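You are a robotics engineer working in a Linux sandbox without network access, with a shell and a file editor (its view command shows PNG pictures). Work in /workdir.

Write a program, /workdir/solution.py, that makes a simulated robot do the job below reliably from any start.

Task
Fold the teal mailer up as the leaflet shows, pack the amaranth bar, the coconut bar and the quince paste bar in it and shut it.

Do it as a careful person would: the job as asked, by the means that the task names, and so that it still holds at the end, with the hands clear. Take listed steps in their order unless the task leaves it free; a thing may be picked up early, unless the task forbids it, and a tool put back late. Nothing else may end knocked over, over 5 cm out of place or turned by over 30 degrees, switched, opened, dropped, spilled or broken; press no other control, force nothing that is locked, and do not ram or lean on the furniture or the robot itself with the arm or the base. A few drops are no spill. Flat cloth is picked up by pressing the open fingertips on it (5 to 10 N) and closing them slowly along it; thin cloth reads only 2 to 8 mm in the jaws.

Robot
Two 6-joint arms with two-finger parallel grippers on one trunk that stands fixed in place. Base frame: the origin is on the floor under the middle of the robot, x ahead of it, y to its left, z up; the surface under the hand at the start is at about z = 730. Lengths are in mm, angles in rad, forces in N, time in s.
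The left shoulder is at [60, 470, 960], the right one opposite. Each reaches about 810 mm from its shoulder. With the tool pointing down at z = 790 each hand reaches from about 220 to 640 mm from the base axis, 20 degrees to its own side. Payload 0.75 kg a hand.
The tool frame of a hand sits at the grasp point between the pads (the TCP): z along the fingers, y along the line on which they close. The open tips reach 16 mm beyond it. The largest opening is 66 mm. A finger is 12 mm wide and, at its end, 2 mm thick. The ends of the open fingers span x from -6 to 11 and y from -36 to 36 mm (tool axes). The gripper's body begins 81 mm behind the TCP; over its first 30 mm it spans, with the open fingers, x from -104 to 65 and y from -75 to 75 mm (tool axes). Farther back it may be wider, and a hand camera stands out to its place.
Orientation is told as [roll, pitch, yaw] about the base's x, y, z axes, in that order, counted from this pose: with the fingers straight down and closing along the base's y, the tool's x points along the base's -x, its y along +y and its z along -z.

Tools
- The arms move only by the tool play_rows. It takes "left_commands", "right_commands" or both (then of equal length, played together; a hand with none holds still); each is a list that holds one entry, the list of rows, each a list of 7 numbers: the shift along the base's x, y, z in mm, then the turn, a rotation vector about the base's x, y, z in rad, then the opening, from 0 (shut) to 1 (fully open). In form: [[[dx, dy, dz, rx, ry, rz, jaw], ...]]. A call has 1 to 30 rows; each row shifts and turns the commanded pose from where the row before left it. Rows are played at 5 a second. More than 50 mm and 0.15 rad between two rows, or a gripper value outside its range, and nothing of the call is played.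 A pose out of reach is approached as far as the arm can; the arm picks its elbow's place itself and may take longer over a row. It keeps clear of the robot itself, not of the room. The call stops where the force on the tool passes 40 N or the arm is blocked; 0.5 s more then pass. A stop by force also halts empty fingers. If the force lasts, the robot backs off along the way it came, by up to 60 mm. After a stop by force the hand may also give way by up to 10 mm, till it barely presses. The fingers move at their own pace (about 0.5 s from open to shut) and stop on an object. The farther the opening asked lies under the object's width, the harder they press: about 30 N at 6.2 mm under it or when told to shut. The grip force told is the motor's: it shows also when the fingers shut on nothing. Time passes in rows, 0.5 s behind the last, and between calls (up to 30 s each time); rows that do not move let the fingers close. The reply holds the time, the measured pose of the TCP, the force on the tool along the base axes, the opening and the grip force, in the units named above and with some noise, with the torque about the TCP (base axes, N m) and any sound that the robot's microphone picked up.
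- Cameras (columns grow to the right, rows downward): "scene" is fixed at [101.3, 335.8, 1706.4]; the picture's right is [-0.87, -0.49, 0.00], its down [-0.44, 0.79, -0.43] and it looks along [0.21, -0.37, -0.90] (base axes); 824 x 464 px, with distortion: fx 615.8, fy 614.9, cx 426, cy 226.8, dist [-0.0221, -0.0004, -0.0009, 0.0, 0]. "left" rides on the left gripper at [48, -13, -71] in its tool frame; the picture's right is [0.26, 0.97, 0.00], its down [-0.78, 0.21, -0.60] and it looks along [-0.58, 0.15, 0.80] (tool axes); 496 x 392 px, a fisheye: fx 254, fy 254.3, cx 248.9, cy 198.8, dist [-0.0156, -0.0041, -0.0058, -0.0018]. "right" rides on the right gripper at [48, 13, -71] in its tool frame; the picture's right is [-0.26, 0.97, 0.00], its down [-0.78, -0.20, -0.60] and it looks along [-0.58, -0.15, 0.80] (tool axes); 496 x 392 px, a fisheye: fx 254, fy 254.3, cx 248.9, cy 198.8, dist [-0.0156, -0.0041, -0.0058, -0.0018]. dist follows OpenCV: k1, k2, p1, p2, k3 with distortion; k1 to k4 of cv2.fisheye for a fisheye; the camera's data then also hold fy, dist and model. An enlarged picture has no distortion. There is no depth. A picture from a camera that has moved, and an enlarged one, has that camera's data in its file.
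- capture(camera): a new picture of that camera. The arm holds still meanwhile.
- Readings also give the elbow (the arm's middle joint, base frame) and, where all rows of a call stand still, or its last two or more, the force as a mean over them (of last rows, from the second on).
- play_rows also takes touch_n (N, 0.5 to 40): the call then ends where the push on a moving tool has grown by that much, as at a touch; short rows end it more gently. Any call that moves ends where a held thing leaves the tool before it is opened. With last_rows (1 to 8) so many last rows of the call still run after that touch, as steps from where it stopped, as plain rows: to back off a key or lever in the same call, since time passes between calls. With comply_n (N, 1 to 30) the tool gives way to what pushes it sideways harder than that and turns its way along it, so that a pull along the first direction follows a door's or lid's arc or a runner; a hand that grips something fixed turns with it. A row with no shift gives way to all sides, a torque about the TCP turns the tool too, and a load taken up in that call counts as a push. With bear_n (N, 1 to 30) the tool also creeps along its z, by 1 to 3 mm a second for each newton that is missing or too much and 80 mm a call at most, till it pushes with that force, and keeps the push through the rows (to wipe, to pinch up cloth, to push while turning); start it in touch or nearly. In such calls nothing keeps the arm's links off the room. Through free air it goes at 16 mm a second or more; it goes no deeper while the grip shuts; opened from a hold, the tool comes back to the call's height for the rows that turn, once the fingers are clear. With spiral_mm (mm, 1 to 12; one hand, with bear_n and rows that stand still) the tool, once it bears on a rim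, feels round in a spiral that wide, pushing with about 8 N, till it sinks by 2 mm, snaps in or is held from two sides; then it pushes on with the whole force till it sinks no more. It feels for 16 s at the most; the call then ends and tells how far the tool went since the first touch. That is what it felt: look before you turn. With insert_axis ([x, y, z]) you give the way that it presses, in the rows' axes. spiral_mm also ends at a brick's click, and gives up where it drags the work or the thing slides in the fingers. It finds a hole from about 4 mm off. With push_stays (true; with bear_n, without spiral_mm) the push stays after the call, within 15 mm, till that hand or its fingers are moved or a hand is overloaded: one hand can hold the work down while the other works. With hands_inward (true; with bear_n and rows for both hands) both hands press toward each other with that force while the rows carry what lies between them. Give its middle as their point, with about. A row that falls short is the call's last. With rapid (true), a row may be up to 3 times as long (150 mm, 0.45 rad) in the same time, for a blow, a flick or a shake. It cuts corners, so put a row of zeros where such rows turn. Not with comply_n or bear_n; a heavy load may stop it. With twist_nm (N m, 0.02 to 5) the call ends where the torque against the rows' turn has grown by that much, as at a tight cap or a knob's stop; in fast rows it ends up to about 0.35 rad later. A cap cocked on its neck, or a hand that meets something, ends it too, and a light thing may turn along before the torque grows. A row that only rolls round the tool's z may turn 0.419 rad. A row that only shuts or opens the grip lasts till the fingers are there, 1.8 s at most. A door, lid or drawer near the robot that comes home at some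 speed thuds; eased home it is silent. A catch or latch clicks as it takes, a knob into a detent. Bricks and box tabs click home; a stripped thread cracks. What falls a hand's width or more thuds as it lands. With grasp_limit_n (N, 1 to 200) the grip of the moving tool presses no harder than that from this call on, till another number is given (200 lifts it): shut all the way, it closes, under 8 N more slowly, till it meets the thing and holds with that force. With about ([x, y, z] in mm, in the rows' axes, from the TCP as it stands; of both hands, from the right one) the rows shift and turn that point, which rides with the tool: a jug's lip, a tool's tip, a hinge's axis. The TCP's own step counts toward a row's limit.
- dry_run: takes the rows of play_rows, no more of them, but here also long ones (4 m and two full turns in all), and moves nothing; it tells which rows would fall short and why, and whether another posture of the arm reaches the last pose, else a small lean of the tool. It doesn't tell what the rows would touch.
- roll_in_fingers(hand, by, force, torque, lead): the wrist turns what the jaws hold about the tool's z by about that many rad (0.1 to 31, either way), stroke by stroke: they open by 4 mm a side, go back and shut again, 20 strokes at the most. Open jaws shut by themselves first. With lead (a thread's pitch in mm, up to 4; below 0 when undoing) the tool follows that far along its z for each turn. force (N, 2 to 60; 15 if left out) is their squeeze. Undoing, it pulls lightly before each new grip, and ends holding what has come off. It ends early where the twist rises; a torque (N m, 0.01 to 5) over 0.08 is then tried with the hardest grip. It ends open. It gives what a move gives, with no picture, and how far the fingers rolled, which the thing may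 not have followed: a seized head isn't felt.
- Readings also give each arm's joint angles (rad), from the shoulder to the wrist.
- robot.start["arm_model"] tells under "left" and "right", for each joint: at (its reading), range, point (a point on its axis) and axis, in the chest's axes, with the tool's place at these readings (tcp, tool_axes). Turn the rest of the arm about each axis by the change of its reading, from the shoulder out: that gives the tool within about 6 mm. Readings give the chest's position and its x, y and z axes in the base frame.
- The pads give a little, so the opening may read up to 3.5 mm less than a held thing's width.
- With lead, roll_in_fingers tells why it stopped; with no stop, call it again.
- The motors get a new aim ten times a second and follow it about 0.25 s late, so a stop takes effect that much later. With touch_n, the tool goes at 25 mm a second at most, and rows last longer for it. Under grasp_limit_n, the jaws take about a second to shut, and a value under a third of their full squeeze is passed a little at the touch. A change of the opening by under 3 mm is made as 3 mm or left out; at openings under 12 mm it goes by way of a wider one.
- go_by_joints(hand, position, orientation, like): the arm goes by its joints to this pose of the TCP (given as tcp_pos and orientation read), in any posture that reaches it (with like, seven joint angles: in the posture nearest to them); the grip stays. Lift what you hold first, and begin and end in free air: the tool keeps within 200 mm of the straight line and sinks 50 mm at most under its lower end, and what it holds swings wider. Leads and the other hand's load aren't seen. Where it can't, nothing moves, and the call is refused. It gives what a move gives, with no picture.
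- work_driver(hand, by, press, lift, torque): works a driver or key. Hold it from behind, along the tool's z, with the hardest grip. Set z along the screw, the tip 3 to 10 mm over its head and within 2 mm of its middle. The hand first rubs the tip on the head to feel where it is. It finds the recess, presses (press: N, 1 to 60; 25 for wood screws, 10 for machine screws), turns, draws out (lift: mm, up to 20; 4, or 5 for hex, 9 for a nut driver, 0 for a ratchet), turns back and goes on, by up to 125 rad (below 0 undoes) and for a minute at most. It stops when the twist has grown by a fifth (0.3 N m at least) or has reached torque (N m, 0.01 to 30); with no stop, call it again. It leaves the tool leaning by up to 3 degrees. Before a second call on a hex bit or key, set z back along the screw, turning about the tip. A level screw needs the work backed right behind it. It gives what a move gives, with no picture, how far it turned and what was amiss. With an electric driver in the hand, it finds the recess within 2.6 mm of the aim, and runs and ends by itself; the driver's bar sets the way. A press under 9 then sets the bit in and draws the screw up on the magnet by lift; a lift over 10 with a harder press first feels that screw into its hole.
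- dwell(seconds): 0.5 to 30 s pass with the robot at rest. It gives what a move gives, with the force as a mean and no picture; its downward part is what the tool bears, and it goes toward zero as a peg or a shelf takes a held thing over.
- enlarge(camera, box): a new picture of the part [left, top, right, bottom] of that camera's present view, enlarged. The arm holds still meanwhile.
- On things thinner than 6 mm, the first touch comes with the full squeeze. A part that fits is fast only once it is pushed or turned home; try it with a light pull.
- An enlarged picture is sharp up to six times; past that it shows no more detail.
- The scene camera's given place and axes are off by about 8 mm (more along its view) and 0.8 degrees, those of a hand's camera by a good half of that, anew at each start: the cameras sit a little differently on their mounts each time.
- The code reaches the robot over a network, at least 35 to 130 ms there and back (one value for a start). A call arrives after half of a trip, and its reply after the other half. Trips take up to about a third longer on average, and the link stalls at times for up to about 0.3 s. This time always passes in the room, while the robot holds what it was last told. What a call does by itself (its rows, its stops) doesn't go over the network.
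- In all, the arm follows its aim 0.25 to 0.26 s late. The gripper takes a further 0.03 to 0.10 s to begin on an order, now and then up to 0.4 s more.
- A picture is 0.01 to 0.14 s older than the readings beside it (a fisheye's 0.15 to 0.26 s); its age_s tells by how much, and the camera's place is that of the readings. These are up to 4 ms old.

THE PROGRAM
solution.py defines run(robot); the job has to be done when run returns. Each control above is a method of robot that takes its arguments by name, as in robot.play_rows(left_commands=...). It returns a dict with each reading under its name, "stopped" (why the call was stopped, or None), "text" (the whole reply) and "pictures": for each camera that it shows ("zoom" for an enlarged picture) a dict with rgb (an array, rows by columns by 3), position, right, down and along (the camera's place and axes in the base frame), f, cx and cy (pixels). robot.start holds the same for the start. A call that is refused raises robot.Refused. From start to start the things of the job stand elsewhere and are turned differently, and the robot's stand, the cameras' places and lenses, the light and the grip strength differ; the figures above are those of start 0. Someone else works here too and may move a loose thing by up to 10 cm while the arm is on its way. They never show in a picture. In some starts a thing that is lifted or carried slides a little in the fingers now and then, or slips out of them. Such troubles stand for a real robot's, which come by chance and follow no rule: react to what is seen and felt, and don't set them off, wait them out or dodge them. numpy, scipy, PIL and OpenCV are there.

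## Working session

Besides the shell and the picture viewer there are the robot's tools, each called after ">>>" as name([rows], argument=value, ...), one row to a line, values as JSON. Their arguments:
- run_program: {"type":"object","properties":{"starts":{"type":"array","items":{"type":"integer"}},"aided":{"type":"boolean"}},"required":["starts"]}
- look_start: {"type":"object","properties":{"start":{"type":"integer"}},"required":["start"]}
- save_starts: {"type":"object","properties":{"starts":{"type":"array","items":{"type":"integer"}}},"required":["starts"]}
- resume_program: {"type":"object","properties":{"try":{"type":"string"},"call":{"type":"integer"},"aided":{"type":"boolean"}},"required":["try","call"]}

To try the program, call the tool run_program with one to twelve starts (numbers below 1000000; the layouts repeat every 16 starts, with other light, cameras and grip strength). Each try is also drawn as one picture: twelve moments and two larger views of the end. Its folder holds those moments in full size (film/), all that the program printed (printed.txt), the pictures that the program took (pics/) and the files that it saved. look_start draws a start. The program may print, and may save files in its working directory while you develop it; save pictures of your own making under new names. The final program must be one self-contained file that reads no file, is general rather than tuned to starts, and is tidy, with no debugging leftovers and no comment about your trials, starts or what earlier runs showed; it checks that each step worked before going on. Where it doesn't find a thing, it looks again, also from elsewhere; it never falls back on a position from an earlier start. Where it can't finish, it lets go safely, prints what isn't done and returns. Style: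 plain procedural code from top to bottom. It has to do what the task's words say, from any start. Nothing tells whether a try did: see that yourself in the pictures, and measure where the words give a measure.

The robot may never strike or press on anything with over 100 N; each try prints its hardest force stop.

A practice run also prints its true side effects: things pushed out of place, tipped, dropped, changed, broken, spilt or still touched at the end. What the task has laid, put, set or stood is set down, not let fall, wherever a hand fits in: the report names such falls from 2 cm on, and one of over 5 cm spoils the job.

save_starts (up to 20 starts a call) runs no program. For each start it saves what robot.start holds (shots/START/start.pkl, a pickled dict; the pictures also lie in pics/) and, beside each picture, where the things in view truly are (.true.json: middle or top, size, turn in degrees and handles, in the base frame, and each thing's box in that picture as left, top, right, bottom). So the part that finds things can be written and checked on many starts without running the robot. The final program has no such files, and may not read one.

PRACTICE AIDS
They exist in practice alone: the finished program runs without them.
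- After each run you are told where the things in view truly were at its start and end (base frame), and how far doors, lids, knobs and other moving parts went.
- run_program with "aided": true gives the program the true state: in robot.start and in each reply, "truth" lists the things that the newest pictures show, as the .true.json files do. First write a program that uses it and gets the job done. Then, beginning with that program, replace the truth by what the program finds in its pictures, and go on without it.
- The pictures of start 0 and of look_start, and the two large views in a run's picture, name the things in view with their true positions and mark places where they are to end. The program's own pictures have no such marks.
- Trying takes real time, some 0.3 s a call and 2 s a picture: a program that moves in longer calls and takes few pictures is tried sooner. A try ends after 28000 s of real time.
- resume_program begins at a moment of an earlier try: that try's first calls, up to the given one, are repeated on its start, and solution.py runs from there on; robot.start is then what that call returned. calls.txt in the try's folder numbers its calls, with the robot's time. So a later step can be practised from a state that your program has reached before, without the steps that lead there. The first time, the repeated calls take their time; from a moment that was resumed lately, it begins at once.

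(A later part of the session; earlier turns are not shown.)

View /tmp/a.png

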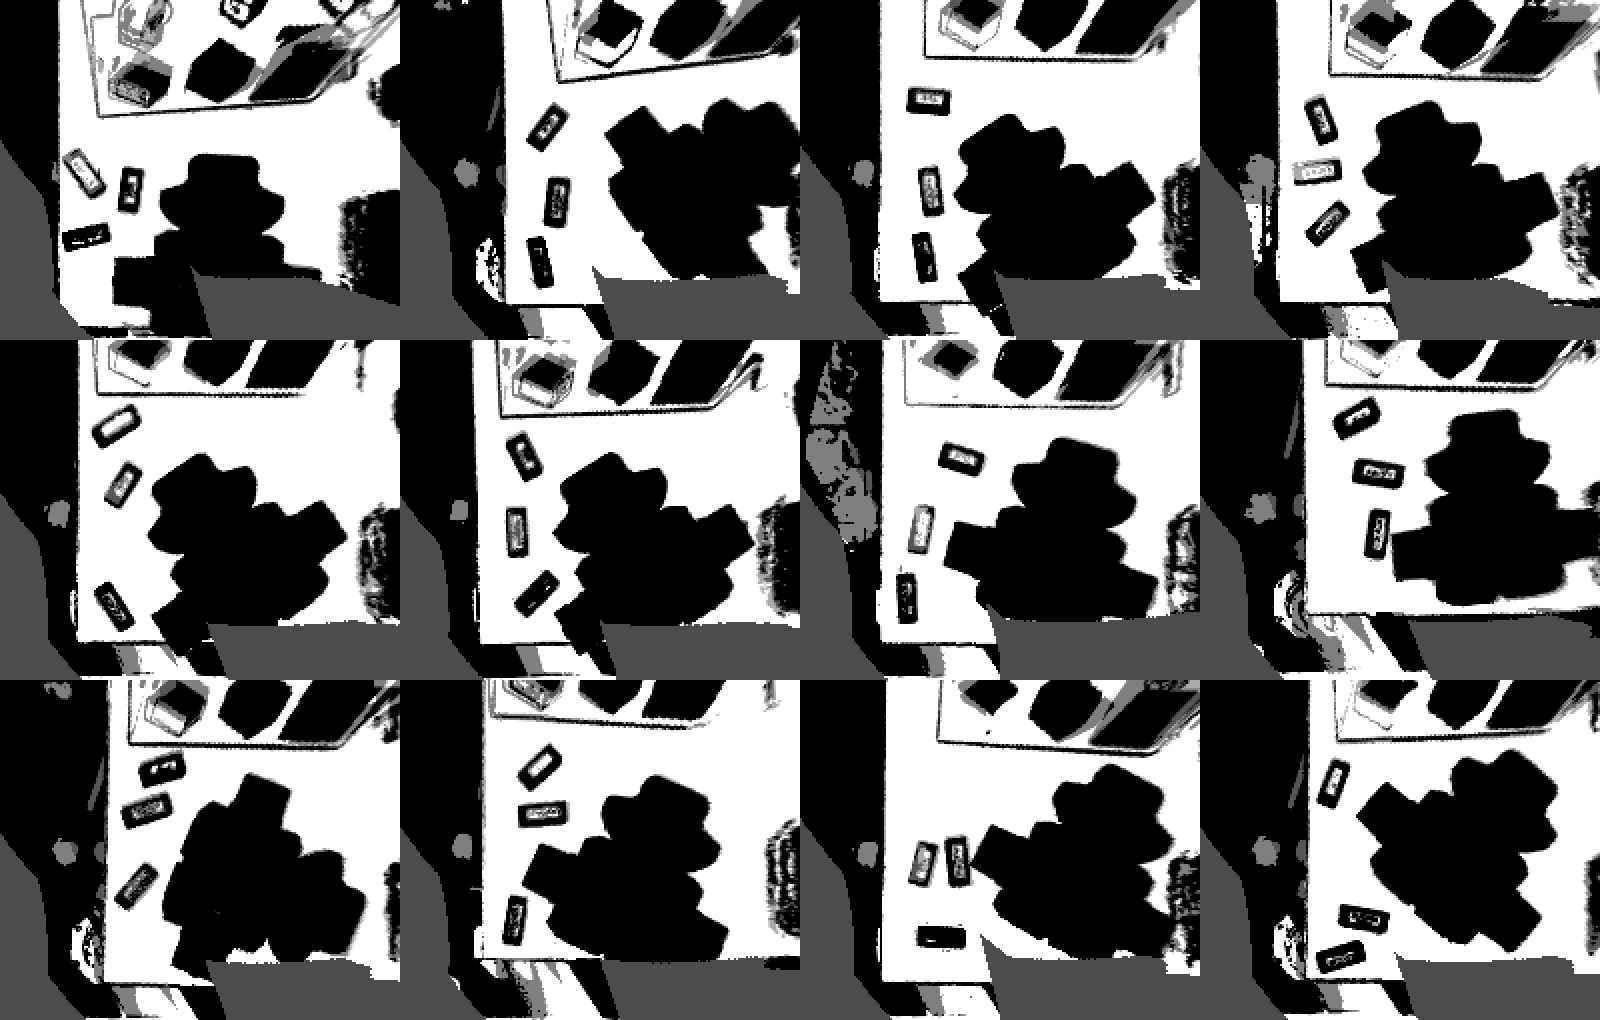

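```bash
cd /workdir; ls; wc -l src/*.py dev/*.py; cat dev/mk.sh dev/lg.sh
```

```text
__pycache__
dev
geo.py
pics
runs
shots
show.py
solution.py
src
start0
   162 src/a_geom.py
   246 src/b_arm.py
   228 src/c_see.py
   199 src/d_track.py
    81 src/e_drag.py
    65 src/f_fold.py
   128 src/g_sides.py
    24 src/h_lid.py
    79 src/i_bars.py
     8 dev/b0.py
    21 dev/b1.py
    66 dev/base.py
    44 dev/dry.py
    15 dev/e1.py
    19 dev/e10.py
    14 dev/e2.py
    21 dev/e3.py
    10 dev/e4.py
    18 dev/e5.py
    15 dev/e6.py
    17 dev/e7.py
    24 dev/e8.py
    20 dev/e9.py
    42 dev/exp.py
     2 dev/f1.py
    67 dev/f10.py
    62 dev/f11.py
    28 dev/f12.py
    44 dev/f13.py
    15 dev/f14.py
    20 dev/f15.py
    18 dev/f16.py
    26 dev/f17.py
    14 dev/f18.py
    34 dev/f2.py
    33 dev/f3.py
    38 dev/f4.py
    31 dev/f5.py
    45 dev/f6.py
    32 dev/f7.py
    19 dev/f8.py
    32 dev/f9.py
    37 dev/hand.py
    65 dev/harness.py
    28 dev/kin.py
    13 dev/lay.py
     4 dev/lib.py
    15 dev/lib2.py
    77 dev/model.py
    13 dev/mont.py
   134 dev/mot.py
    47 dev/mot2.py
     7 dev/opt.py
    15 dev/p1.py
    12 dev/p10.py
    18 dev/p11.py
    23 dev/p2.py
    10 dev/p3.py
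    16 dev/p4.py
    19 dev/p5.py
    13 dev/p6.py
    16 dev/p7.py
    13 dev/p8.py
    10 dev/p9.py
    63 dev/pl.py
    49 dev/pl2.py
    21 dev/rect.py
    21 dev/rect2.py
    14 dev/t1.py
    14 dev/t10.py
    17 dev/t11.py
    17 dev/t2.py
    56 dev/t3.py
    14 dev/t4.py
    22 dev/t5.py
     5 dev/t6.py
    11 dev/t7.py
    29 dev/t8.py
    10 dev/t9.py
     9 dev/u1.py
    21 dev/u2.py
     6 dev/u3.py
    31 dev/u4.py
    39 dev/v1.py
    16 dev/w1.py
  3216 total
cd /workdir; cat src/[a-y]_*.py dev/harness.py dev/$1.py > solution.py; python3 -m py_compile solution.py
cat $(ls -d /workdir/runs/${1:-}* | tail -1)/log.txt | cut -c1-290 | sed 's/| est.*| true/|/'; date
```

```bash
cd /workdir; cat src/a_geom.py src/b_arm.py
```

```text
import time
from types import SimpleNamespace

import cv2
import numpy as np
from scipy.optimize import least_squares
from scipy.spatial.transform import Rotation

LEFT, RIGHT = 'left', 'right'
SIDE = {LEFT: 1, RIGHT: -1}
OTHER = {LEFT: RIGHT, RIGHT: LEFT}
UP = np.array([0., 0., 1.])

world = SimpleNamespace()                       # robot, newest reply, scene camera
box = SimpleNamespace()                         # the mailer's place and crease angles
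arms = {hand: SimpleNamespace() for hand in SIDE}


class GiveUp(Exception):
    """A step can't be finished."""


# ---------------------------------------------------------------- geometry

def unit(v):
    return np.asarray(v, float) / np.linalg.norm(v)


def turn_by(vector):
    return cv2.Rodrigues(np.asarray(vector, float))[0]


def turn_of(matrix):
    return Rotation.from_matrix(matrix).as_rotvec()


def about_y(angle):
    c, s = np.cos(angle), np.sin(angle)
    return np.array([[c, 0, s], [0, 1, 0], [-s, 0, c]])


def about_z(angle):
    c, s = np.cos(angle), np.sin(angle)
    return np.array([[c, -s, 0], [s, c, 0], [0, 0, 1]])


def heading(matrix):
    return np.arctan2(matrix[1, 0], matrix[0, 0])


def inside(polygon, points):
    a, b = polygon[None], np.roll(polygon, -1, 0)[None]
    x, y = points[:, :1], points[:, 1:2]
    cut = a[..., 0] + (b[..., 0] - a[..., 0]) * (y - a[..., 1]) / (b[..., 1] - a[..., 1] + 1e-9)
    return (((a[..., 1] > y) != (b[..., 1] > y)) & (x < cut)).sum(1) % 2 == 1


# ---------------------------------------------------------------- the mailer
# The mailer's frame lies in the middle of its floor: x to the right wall, y to the lid, z up.

HALF_CARD = 1.5


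def mailer_panels():
    """Each panel's parent, a point on its crease, the crease's direction and its flat outline."""
    def mirrored(half):
        return half + [(-x, y) for x, y in half[::-1]]

    table = {
        'floor': (None, (0, 0), (0, 0), mirrored([(83.3, -51.5), (83.3, 51.5)])),
        'front': ('floor', (0, -51.5), (-1, 0), mirrored(
            [(1, -99.2), (6, -100.8), (9.4, -104.4), (11.2, -110.1), (80.3, -110.1), (80.3, -51.5)])),
        'back': ('floor', (0, 51.5), (1, 0), mirrored([(80.3, 51.5), (80.3, 110.6)])),
        'lid': ('back', (0, 110.6), (1, 0), mirrored([(72.6, 110.6), (72.6, 210)])),
        'tuck': ('lid', (0, 210), (1, 0), mirrored(
            [(67.5, 210), (67.5, 241.4), (65.9, 249.3), (61, 256.6), (54.2, 261.2), (45.7, 262.9)]))}
    for hand, side in SIDE.items():
        for name, parent, crease, outline in (
                ('outer', 'floor', 83.3,
                 [(83.3, -51.6), (89, -53), (142.4, -53), (142.4, 53), (89, 53), (83.3, 51.6)]),
                ('top', hand + ' outer', 142.4, [(142.4, -48.7), (149.2, -48.4), (149.2, 48.4), (142.4, 48.7)]),
                ('inner', hand + ' top', 149.2, [(149.2, -48.4), (205.6, -45.5), (205.6, 45.5), (149.2, 48.4)]),
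                ('front ear', 'front', 79.9,
                 [(79.9, -108), (101.8, -106.8), (127, -92.4), (127, -59), (122.8, -54.7), (79.9, -54.7)]),
                ('back ear', 'back', 79.9,
                 [(79.9, 54.7), (122.8, 54.7), (127, 59), (127, 92.4), (101.8, 106.8), (79.9, 108)]),
                ('wing', 'lid', 72.1,
                 [(72.1, 113.4), (80, 114.4), (85.8, 116.7), (96.6, 123.6), (105.8, 132.6), (114, 143),
                  (121.9, 155.6), (121.9, 186), (72.1, 204.2)])):
            table[f'{hand} {name}'] = (parent, (-side * crease, 0), (0, side),
                                       [(-side * x, y) for x, y in outline][::-side])
    return {name: SimpleNamespace(parent=parent, pivot=np.array([*pivot, 0.]), axis=np.array([*axis, 0.]),
                                  outline=np.array(outline, float))
            for name, (parent, pivot, axis, outline) in table.items()}


PANELS = mailer_panels()


def panel_frames(angles):
    """Turn and shift that bring each panel from the flat blank to its folded place."""
    frames = {None: (np.eye(3), np.zeros(3))}
    for name, panel in PANELS.items():
        fold = turn_by(panel.axis * np.radians(angles.get(name, 0)))
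        turn, shift = frames[panel.parent]
        frames[name] = (turn @ fold, turn @ (panel.pivot - fold @ panel.pivot) + shift)
    del frames[None]
    return frames


def edge_samples():
    """Points along the rims of both faces of all panels: their panel's number, place and direction."""
    found = []
    for number, panel in enumerate(PANELS.values()):
        steps = np.roll(panel.outline, -1, 0) - panel.outline
        beyond = panel.outline + steps / 2 + [.8 * unit([y, -x]) for x, y in steps]
        panel.creased = np.any([inside(other.outline, beyond) for other in PANELS.values()], 0)
        for start, step in zip(panel.outline, steps):
            count = int(np.linalg.norm(step) / 4.5)
            found += [(number, *(start + step * (i + .5) / count), face, *unit(step), 0)
                      for i in range(count) for face in (-HALF_CARD, HALF_CARD)]
    found = np.array(found)
    return found[:, 0].astype(int), found[:, 1:4], found[:, 4:7]


EDGE_PANEL, EDGE_POINT, EDGE_ALONG = edge_samples()


def at(x, y, z):
    """A point of the mailer's frame in the base frame."""
    return box.centre + box.turn @ [x, y, z]


def in_box(point):
    return (point - box.centre) @ box.turn


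def on_panel(name, point, angles=None):
    """Where a point of the flat blank is now, or would be with some crease angles changed."""
    turn, shift = panel_frames({**box.angles, **(angles or {})})[name]
    return at(*(turn @ np.asarray(point, float) + shift))


def tilt(lean, toward):
    side = np.radians(toward)
    return turn_by(np.radians(lean) * np.array([-np.sin(side), np.cos(side), 0]))


def leaning(lean, toward, spin):
    """Fingers down, the camera on the side `spin`, the wrist leant to the side `toward` (degrees)."""
    return tilt(lean, toward) @ about_z(np.radians(spin)) @ np.diag([1., -1, -1])


def tool(hand, lean, toward, spin, second_lean=(0, 0)):
    """The same in the mailer's frame, and then leant to another side: told for the right hand, mirrored for the left."""
    turn = tilt(*second_lean) @ leaning(lean, toward, spin)
    return box.turn @ (turn if hand == RIGHT else np.diag([-1, 1, 1]) @ turn @ np.diag([1, -1, 1]))


def own(hand, x, y, z=0.):
    """A point told for the right hand's half of the mailer, in this hand's half."""
    return np.array([-SIDE[hand] * x, y, z], float)

# ---------------------------------------------------------------- the arms

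DOWN = np.diag([-1., 1., -1.])                  # the tool's axes at orientation zero
TIP = np.array([3.5, 0, 17.3])                  # between the fingers' ends, in the tool frame
OPENING = 66.
LINKS = np.array([(0, 0, 0), (60, 0, 300), (0, 0, 0), (0, 0, 300), (0, 0, 0), (0, 0, 200.)])
STIFFNESS = np.array([240, 265, 227, 60, 80, 20.])              # N m per rad
FRICTION = np.array([3.5, 17.3, 7.8, 4.6, 4.9, 5.8]) * 1e-3     # how far a moving joint trails for it
SHOULDER_STOP, ELBOW_STRAIGHT = 1.215, .3
ERROR_SPREAD = np.array([.02, .02, .02, .04, .04, .04, 4, 4, 3, 1.5, 1.5, 1.5])


def shoulder(hand):
    return np.array([60., 470 * SIDE[hand], 960])


def forward(hand, joints):
    place, turn = shoulder(hand), np.eye(3)
    for number, (angle, link) in enumerate(zip(joints, LINKS)):
        turn = turn @ (about_y(angle) if number in (1, 2, 4) else about_z(-SIDE[hand] * angle))
        place = place + turn @ link
    return place, turn


def inverse(hand, place, turn, near=None):
    """The joint angles for a pose of the TCP, or None out of reach."""
    side, upper, bend = SIDE[hand], np.hypot(60, 300), np.arctan2(60, 300)
    wrist = place - 200 * turn[:, 2] - shoulder(hand)
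    span = np.linalg.norm(wrist)
    if span > upper + 299.5:
        return None
    swing = np.arctan2(wrist[1], wrist[0])
    lift = (np.arctan2(np.hypot(*wrist[:2]), wrist[2]) - bend
            - np.arccos(np.clip((upper ** 2 + span ** 2 - 300 ** 2) / (2 * upper * span), -1, 1)))
    elbow = np.pi + bend - np.arccos(np.clip((upper ** 2 + 300 ** 2 - span ** 2) / (600 * upper), -1, 1))
    rest = (about_z(swing) @ about_y(lift + elbow)).T @ turn
    postures = [np.array([-side * swing, lift, elbow, -side * np.arctan2(g * rest[1, 2], g * rest[0, 2]),
                          g * np.arccos(np.clip(rest[2, 2], -1, 1)),
                          -side * np.arctan2(g * rest[2, 1], -g * rest[2, 0])]) for g in (1, -1)]
    return postures[0] if near is None else min(postures, key=lambda q: np.abs(q - near)[3:5].sum())


def read_pose(hand):
    reply = world.reply
    return (np.array(reply[hand + '_tcp_pos'], float),
            Rotation.from_euler('xyz', reply[hand + '_orientation']).as_matrix() @ DOWN)


def read_joints(hand):
    told = np.delete(np.array(world.reply[hand + '_joint angles'], float), 2)
    exact = inverse(hand, *read_pose(hand), told)
    return told if exact is None else exact


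def tip_at(hand, joints, errors=None):
    """The fingertips' true pose at these readings, given the arm's measured errors."""
    errors = arms[hand].errors if errors is None else errors
    place, turn = forward(hand, joints + errors[:6])
    return place + errors[6:9] + turn @ (errors[9:] + TIP), turn


def tip_pose(hand, joints=None):
    place, turn = tip_at(hand, read_joints(hand) if joints is None else joints)
    return place + arms[hand].offset, turn


def joints_for(hand, tip, turn, near=None):
    arm = arms[hand]
    joints = inverse(hand, tip - arm.offset - arm.errors[6:9] - turn @ (arm.errors[9:] + TIP), turn, near)
    if joints is None or joints[1] - arm.errors[1] > SHOULDER_STOP or joints[2] - arm.errors[2] < ELBOW_STRAIGHT:
        raise GiveUp(f'a place is out of the {hand} arm\'s reach')
    return joints - arm.errors[:6]


def giving(joints, work):
    """How far the soft joints give under the load whose work (N m) at a posture is `work`."""
    return np.array([work(joints + nudge) - work(joints) for nudge in 1e-5 * np.eye(6)]) / 1e-5 / STIFFNESS


def leads(hand, joints):
    """How far the command has to be ahead of each joint, when it rises and when it falls."""
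    def weight(q):
        place, turn = forward(hand, q)
        return 3.01 * np.cos(q[1]) - .6 * np.sin(q[1]) + .00525 * place[2] - .606 * turn[2, 2] - .019 * turn[2, 0]

    sag = giving(joints, weight)
    return sag + np.outer([1, -1], FRICTION + .22 * np.abs(sag)) + arms[hand].extra_leads


def trail(hand):
    """How far the commanded joints are ahead of the read ones."""
    joints = read_joints(hand)
    commanded = inverse(hand, *arms[hand].command, joints)
    return leads(hand, joints).mean(0) if commanded is None else commanded - joints


def anchor(hand):
    """Plan on from where the arm has really got to, without load."""
    arm = arms[hand]
    arm.joints = arm.aim = read_joints(hand)
    arm.travelled, arm.push = np.zeros(6), np.zeros(3)
    rising, falling = leads(hand, arm.joints)
    arm.slack = np.clip((trail(hand) - falling) / (rising - falling), 0, 1)


def row_to(hand, joints, jaw, push):
    """The rows to one posture: each joint's command is led by its friction, its sag and the push."""
    arm = arms[hand]
    aim = joints + (giving(joints, lambda q: tip_at(hand, q)[0] @ push / 1000) if push.any() else 0)
    change = aim - arm.aim
    moves = np.abs(change) > .0012
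    arm.slack = np.where(moves, change > 0, arm.slack)
    arm.travelled = np.where(moves, change + arm.travelled * (change * arm.travelled > 0), arm.travelled)
    rising, falling = leads(hand, joints)
    place, turn = forward(hand, aim + falling + arm.slack * (rising - falling))
    shift, twist = place - arm.command[0], turn_of(turn @ arm.command[1].T)
    count = int(max(np.linalg.norm(shift) / 48, np.linalg.norm(twist) / .145)) + 1
    arm.command, arm.aim = (place, turn), np.where(moves, aim, arm.aim)
    arm.joints, arm.jaw, arm.push = joints, jaw, push
    return [[*map(float, shift / count), *map(float, twist / count), float(jaw)]] * count


def rows_to(hand, tip=None, turn=None, jaw=None, push=None, step=10):
    """Rows straight from the planned pose to a new one; what isn't given is kept."""
    arm, rows = arms[hand], []
    (old_tip, old_turn), old_jaw, old_push = tip_pose(hand, arm.joints), arm.jaw, arm.push
    arm.turn = arm.turn if turn is None else turn
    shift = np.zeros(3) if tip is None else tip - old_tip
    twist = turn_of(arm.turn @ old_turn.T)
    opening = 0 if jaw is None else jaw - old_jaw
    load = np.zeros(3) if push is None else push - old_push
    count = int(max(np.linalg.norm(shift) / step, 130 * np.linalg.norm(twist) / step, np.linalg.norm(load) / 4.1)) + 1
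    for part in np.arange(1, count + 1) / count:
        joints = joints_for(hand, old_tip + shift * part, turn_by(twist * part) @ old_turn, arm.joints)
        rows += row_to(hand, joints, np.clip(old_jaw + opening * part, 0, 1), old_push + load * part)
    return rows


def command_outright(hand, joints):
    """Go to these joint angles; after it the commanded pose is known, whatever it was before."""
    arm = arms[hand]
    arm.command = forward(hand, joints)
    world.reply = world.robot.go_by_joints(
        hand=hand, position=arm.command[0].tolist(), like=np.insert(joints, 2, 0).tolist(),
        orientation=Rotation.from_matrix(arm.command[1] @ DOWN).as_euler('xyz').tolist())
    anchor(hand)


def resync(hand):
    """In free air, after a call that has changed the commanded pose by itself."""
    command_outright(hand, read_joints(hand) + leads(hand, read_joints(hand)).mean(0))


def recover():
    """A stop changes the commands of both hands: set them anew, where the hands are."""
    for hand in SIDE:
        resync(hand)


def play(rows, **options):
    """Play the rows of one hand or both. False if they were cut short."""
    length = max(map(len, rows.values()))
    rows = {hand: part + [[0.] * 6 + part[-1][6:]] * (length - len(part)) for hand, part in rows.items()}
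    for first in range(0, length, 30):
        reply = world.reply = world.robot.play_rows(
            **{hand + '_commands': [part[first:first + 30]] for hand, part in rows.items()}, **options)
        if reply['stopped'] or 'out of reach' in reply['text']:
            note('CUT', [l[:150] for l in reply['text'].split('\n') if 'reach' in l])
            recover()
            return False
    return True


def move(hand, *tips, **how):
    return play({hand: [row for tip in tips or [None] for row in rows_to(hand, tip, **how)]})


def set_jaw(hand, jaw, **options):
    """Open or shut the fingers where they are."""
    arms[hand].jaw = jaw
    return play({hand: [[0.] * 6 + [float(jaw)]] * 3}, **options)


def learn_leads(hand):
    """After a move through free air: how far each joint has trailed in the direction that it went."""
    arm, behind = arms[hand], trail(hand)
    LEADLOG.append((hand, arm.joints, arm.travelled, behind, leads(hand, arm.joints)))
    rising = arm.travelled > 0
    miss = np.clip(behind - np.where(rising, *leads(hand, arm.joints)), -.012, .012) * (np.abs(arm.travelled) > .015)
    arm.extra_leads = arm.extra_leads + miss * np.where([rising, ~rising], .5, .1)
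    anchor(hand)


def place_tip(hand, tip, turn=None, jaw=None, tries=2, step=15):
    """Straight through free air, and once more if the tip isn't there."""
    for _ in range(tries):
        anchor(hand)
        move(hand, tip, turn=turn, jaw=jaw, step=step)
        learn_leads(hand)
        if np.linalg.norm(tip_pose(hand)[0] - tip) < 1:
            break


def rows_by_joints(hand, tip, turn, jaw):
    arm = arms[hand]
    anchor(hand)
    start, goal = arm.joints, joints_for(hand, tip, turn)
    count = int(max(np.linalg.norm(tip - tip_pose(hand)[0]) / 40, np.abs(goal - start).max() / .13)) + 1
    arm.turn = turn
    return [row for i in range(count)
            for row in row_to(hand, start + (goal - start) * (i + 1) / count, arm.jaw if jaw is None else jaw, arm.push)]


def travel(hand, tip, turn, jaw=None):
    """A long way through free air, straight in the joints."""
    travel_both({hand: (tip, turn, jaw)})


def travel_both(goals):
    play({hand: rows_by_joints(hand, *goal) for hand, goal in goals.items()})
    for hand in goals:
        learn_leads(hand)


def touch_down(hand, point, force):
    """Lower the tip onto a level face at this point and press; the height at which it stands."""
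    play({hand: rows_to(hand, point, step=6) + rows_to(hand, push=-force * UP)})
    return tip_pose(hand)[0][2]


def lift(hand, height, step=20):
    anchor(hand)
    move(hand, tip_pose(hand)[0] + height * UP, step=step)


def draw_back(hand, length, step=20):
    """Leave along the fingers' own line."""
    anchor(hand)
    tip, turn = tip_pose(hand)
    move(hand, tip - length * turn[:, 2], step=step)


def wait(seconds):
    world.reply = world.robot.dwell(seconds=seconds)
```

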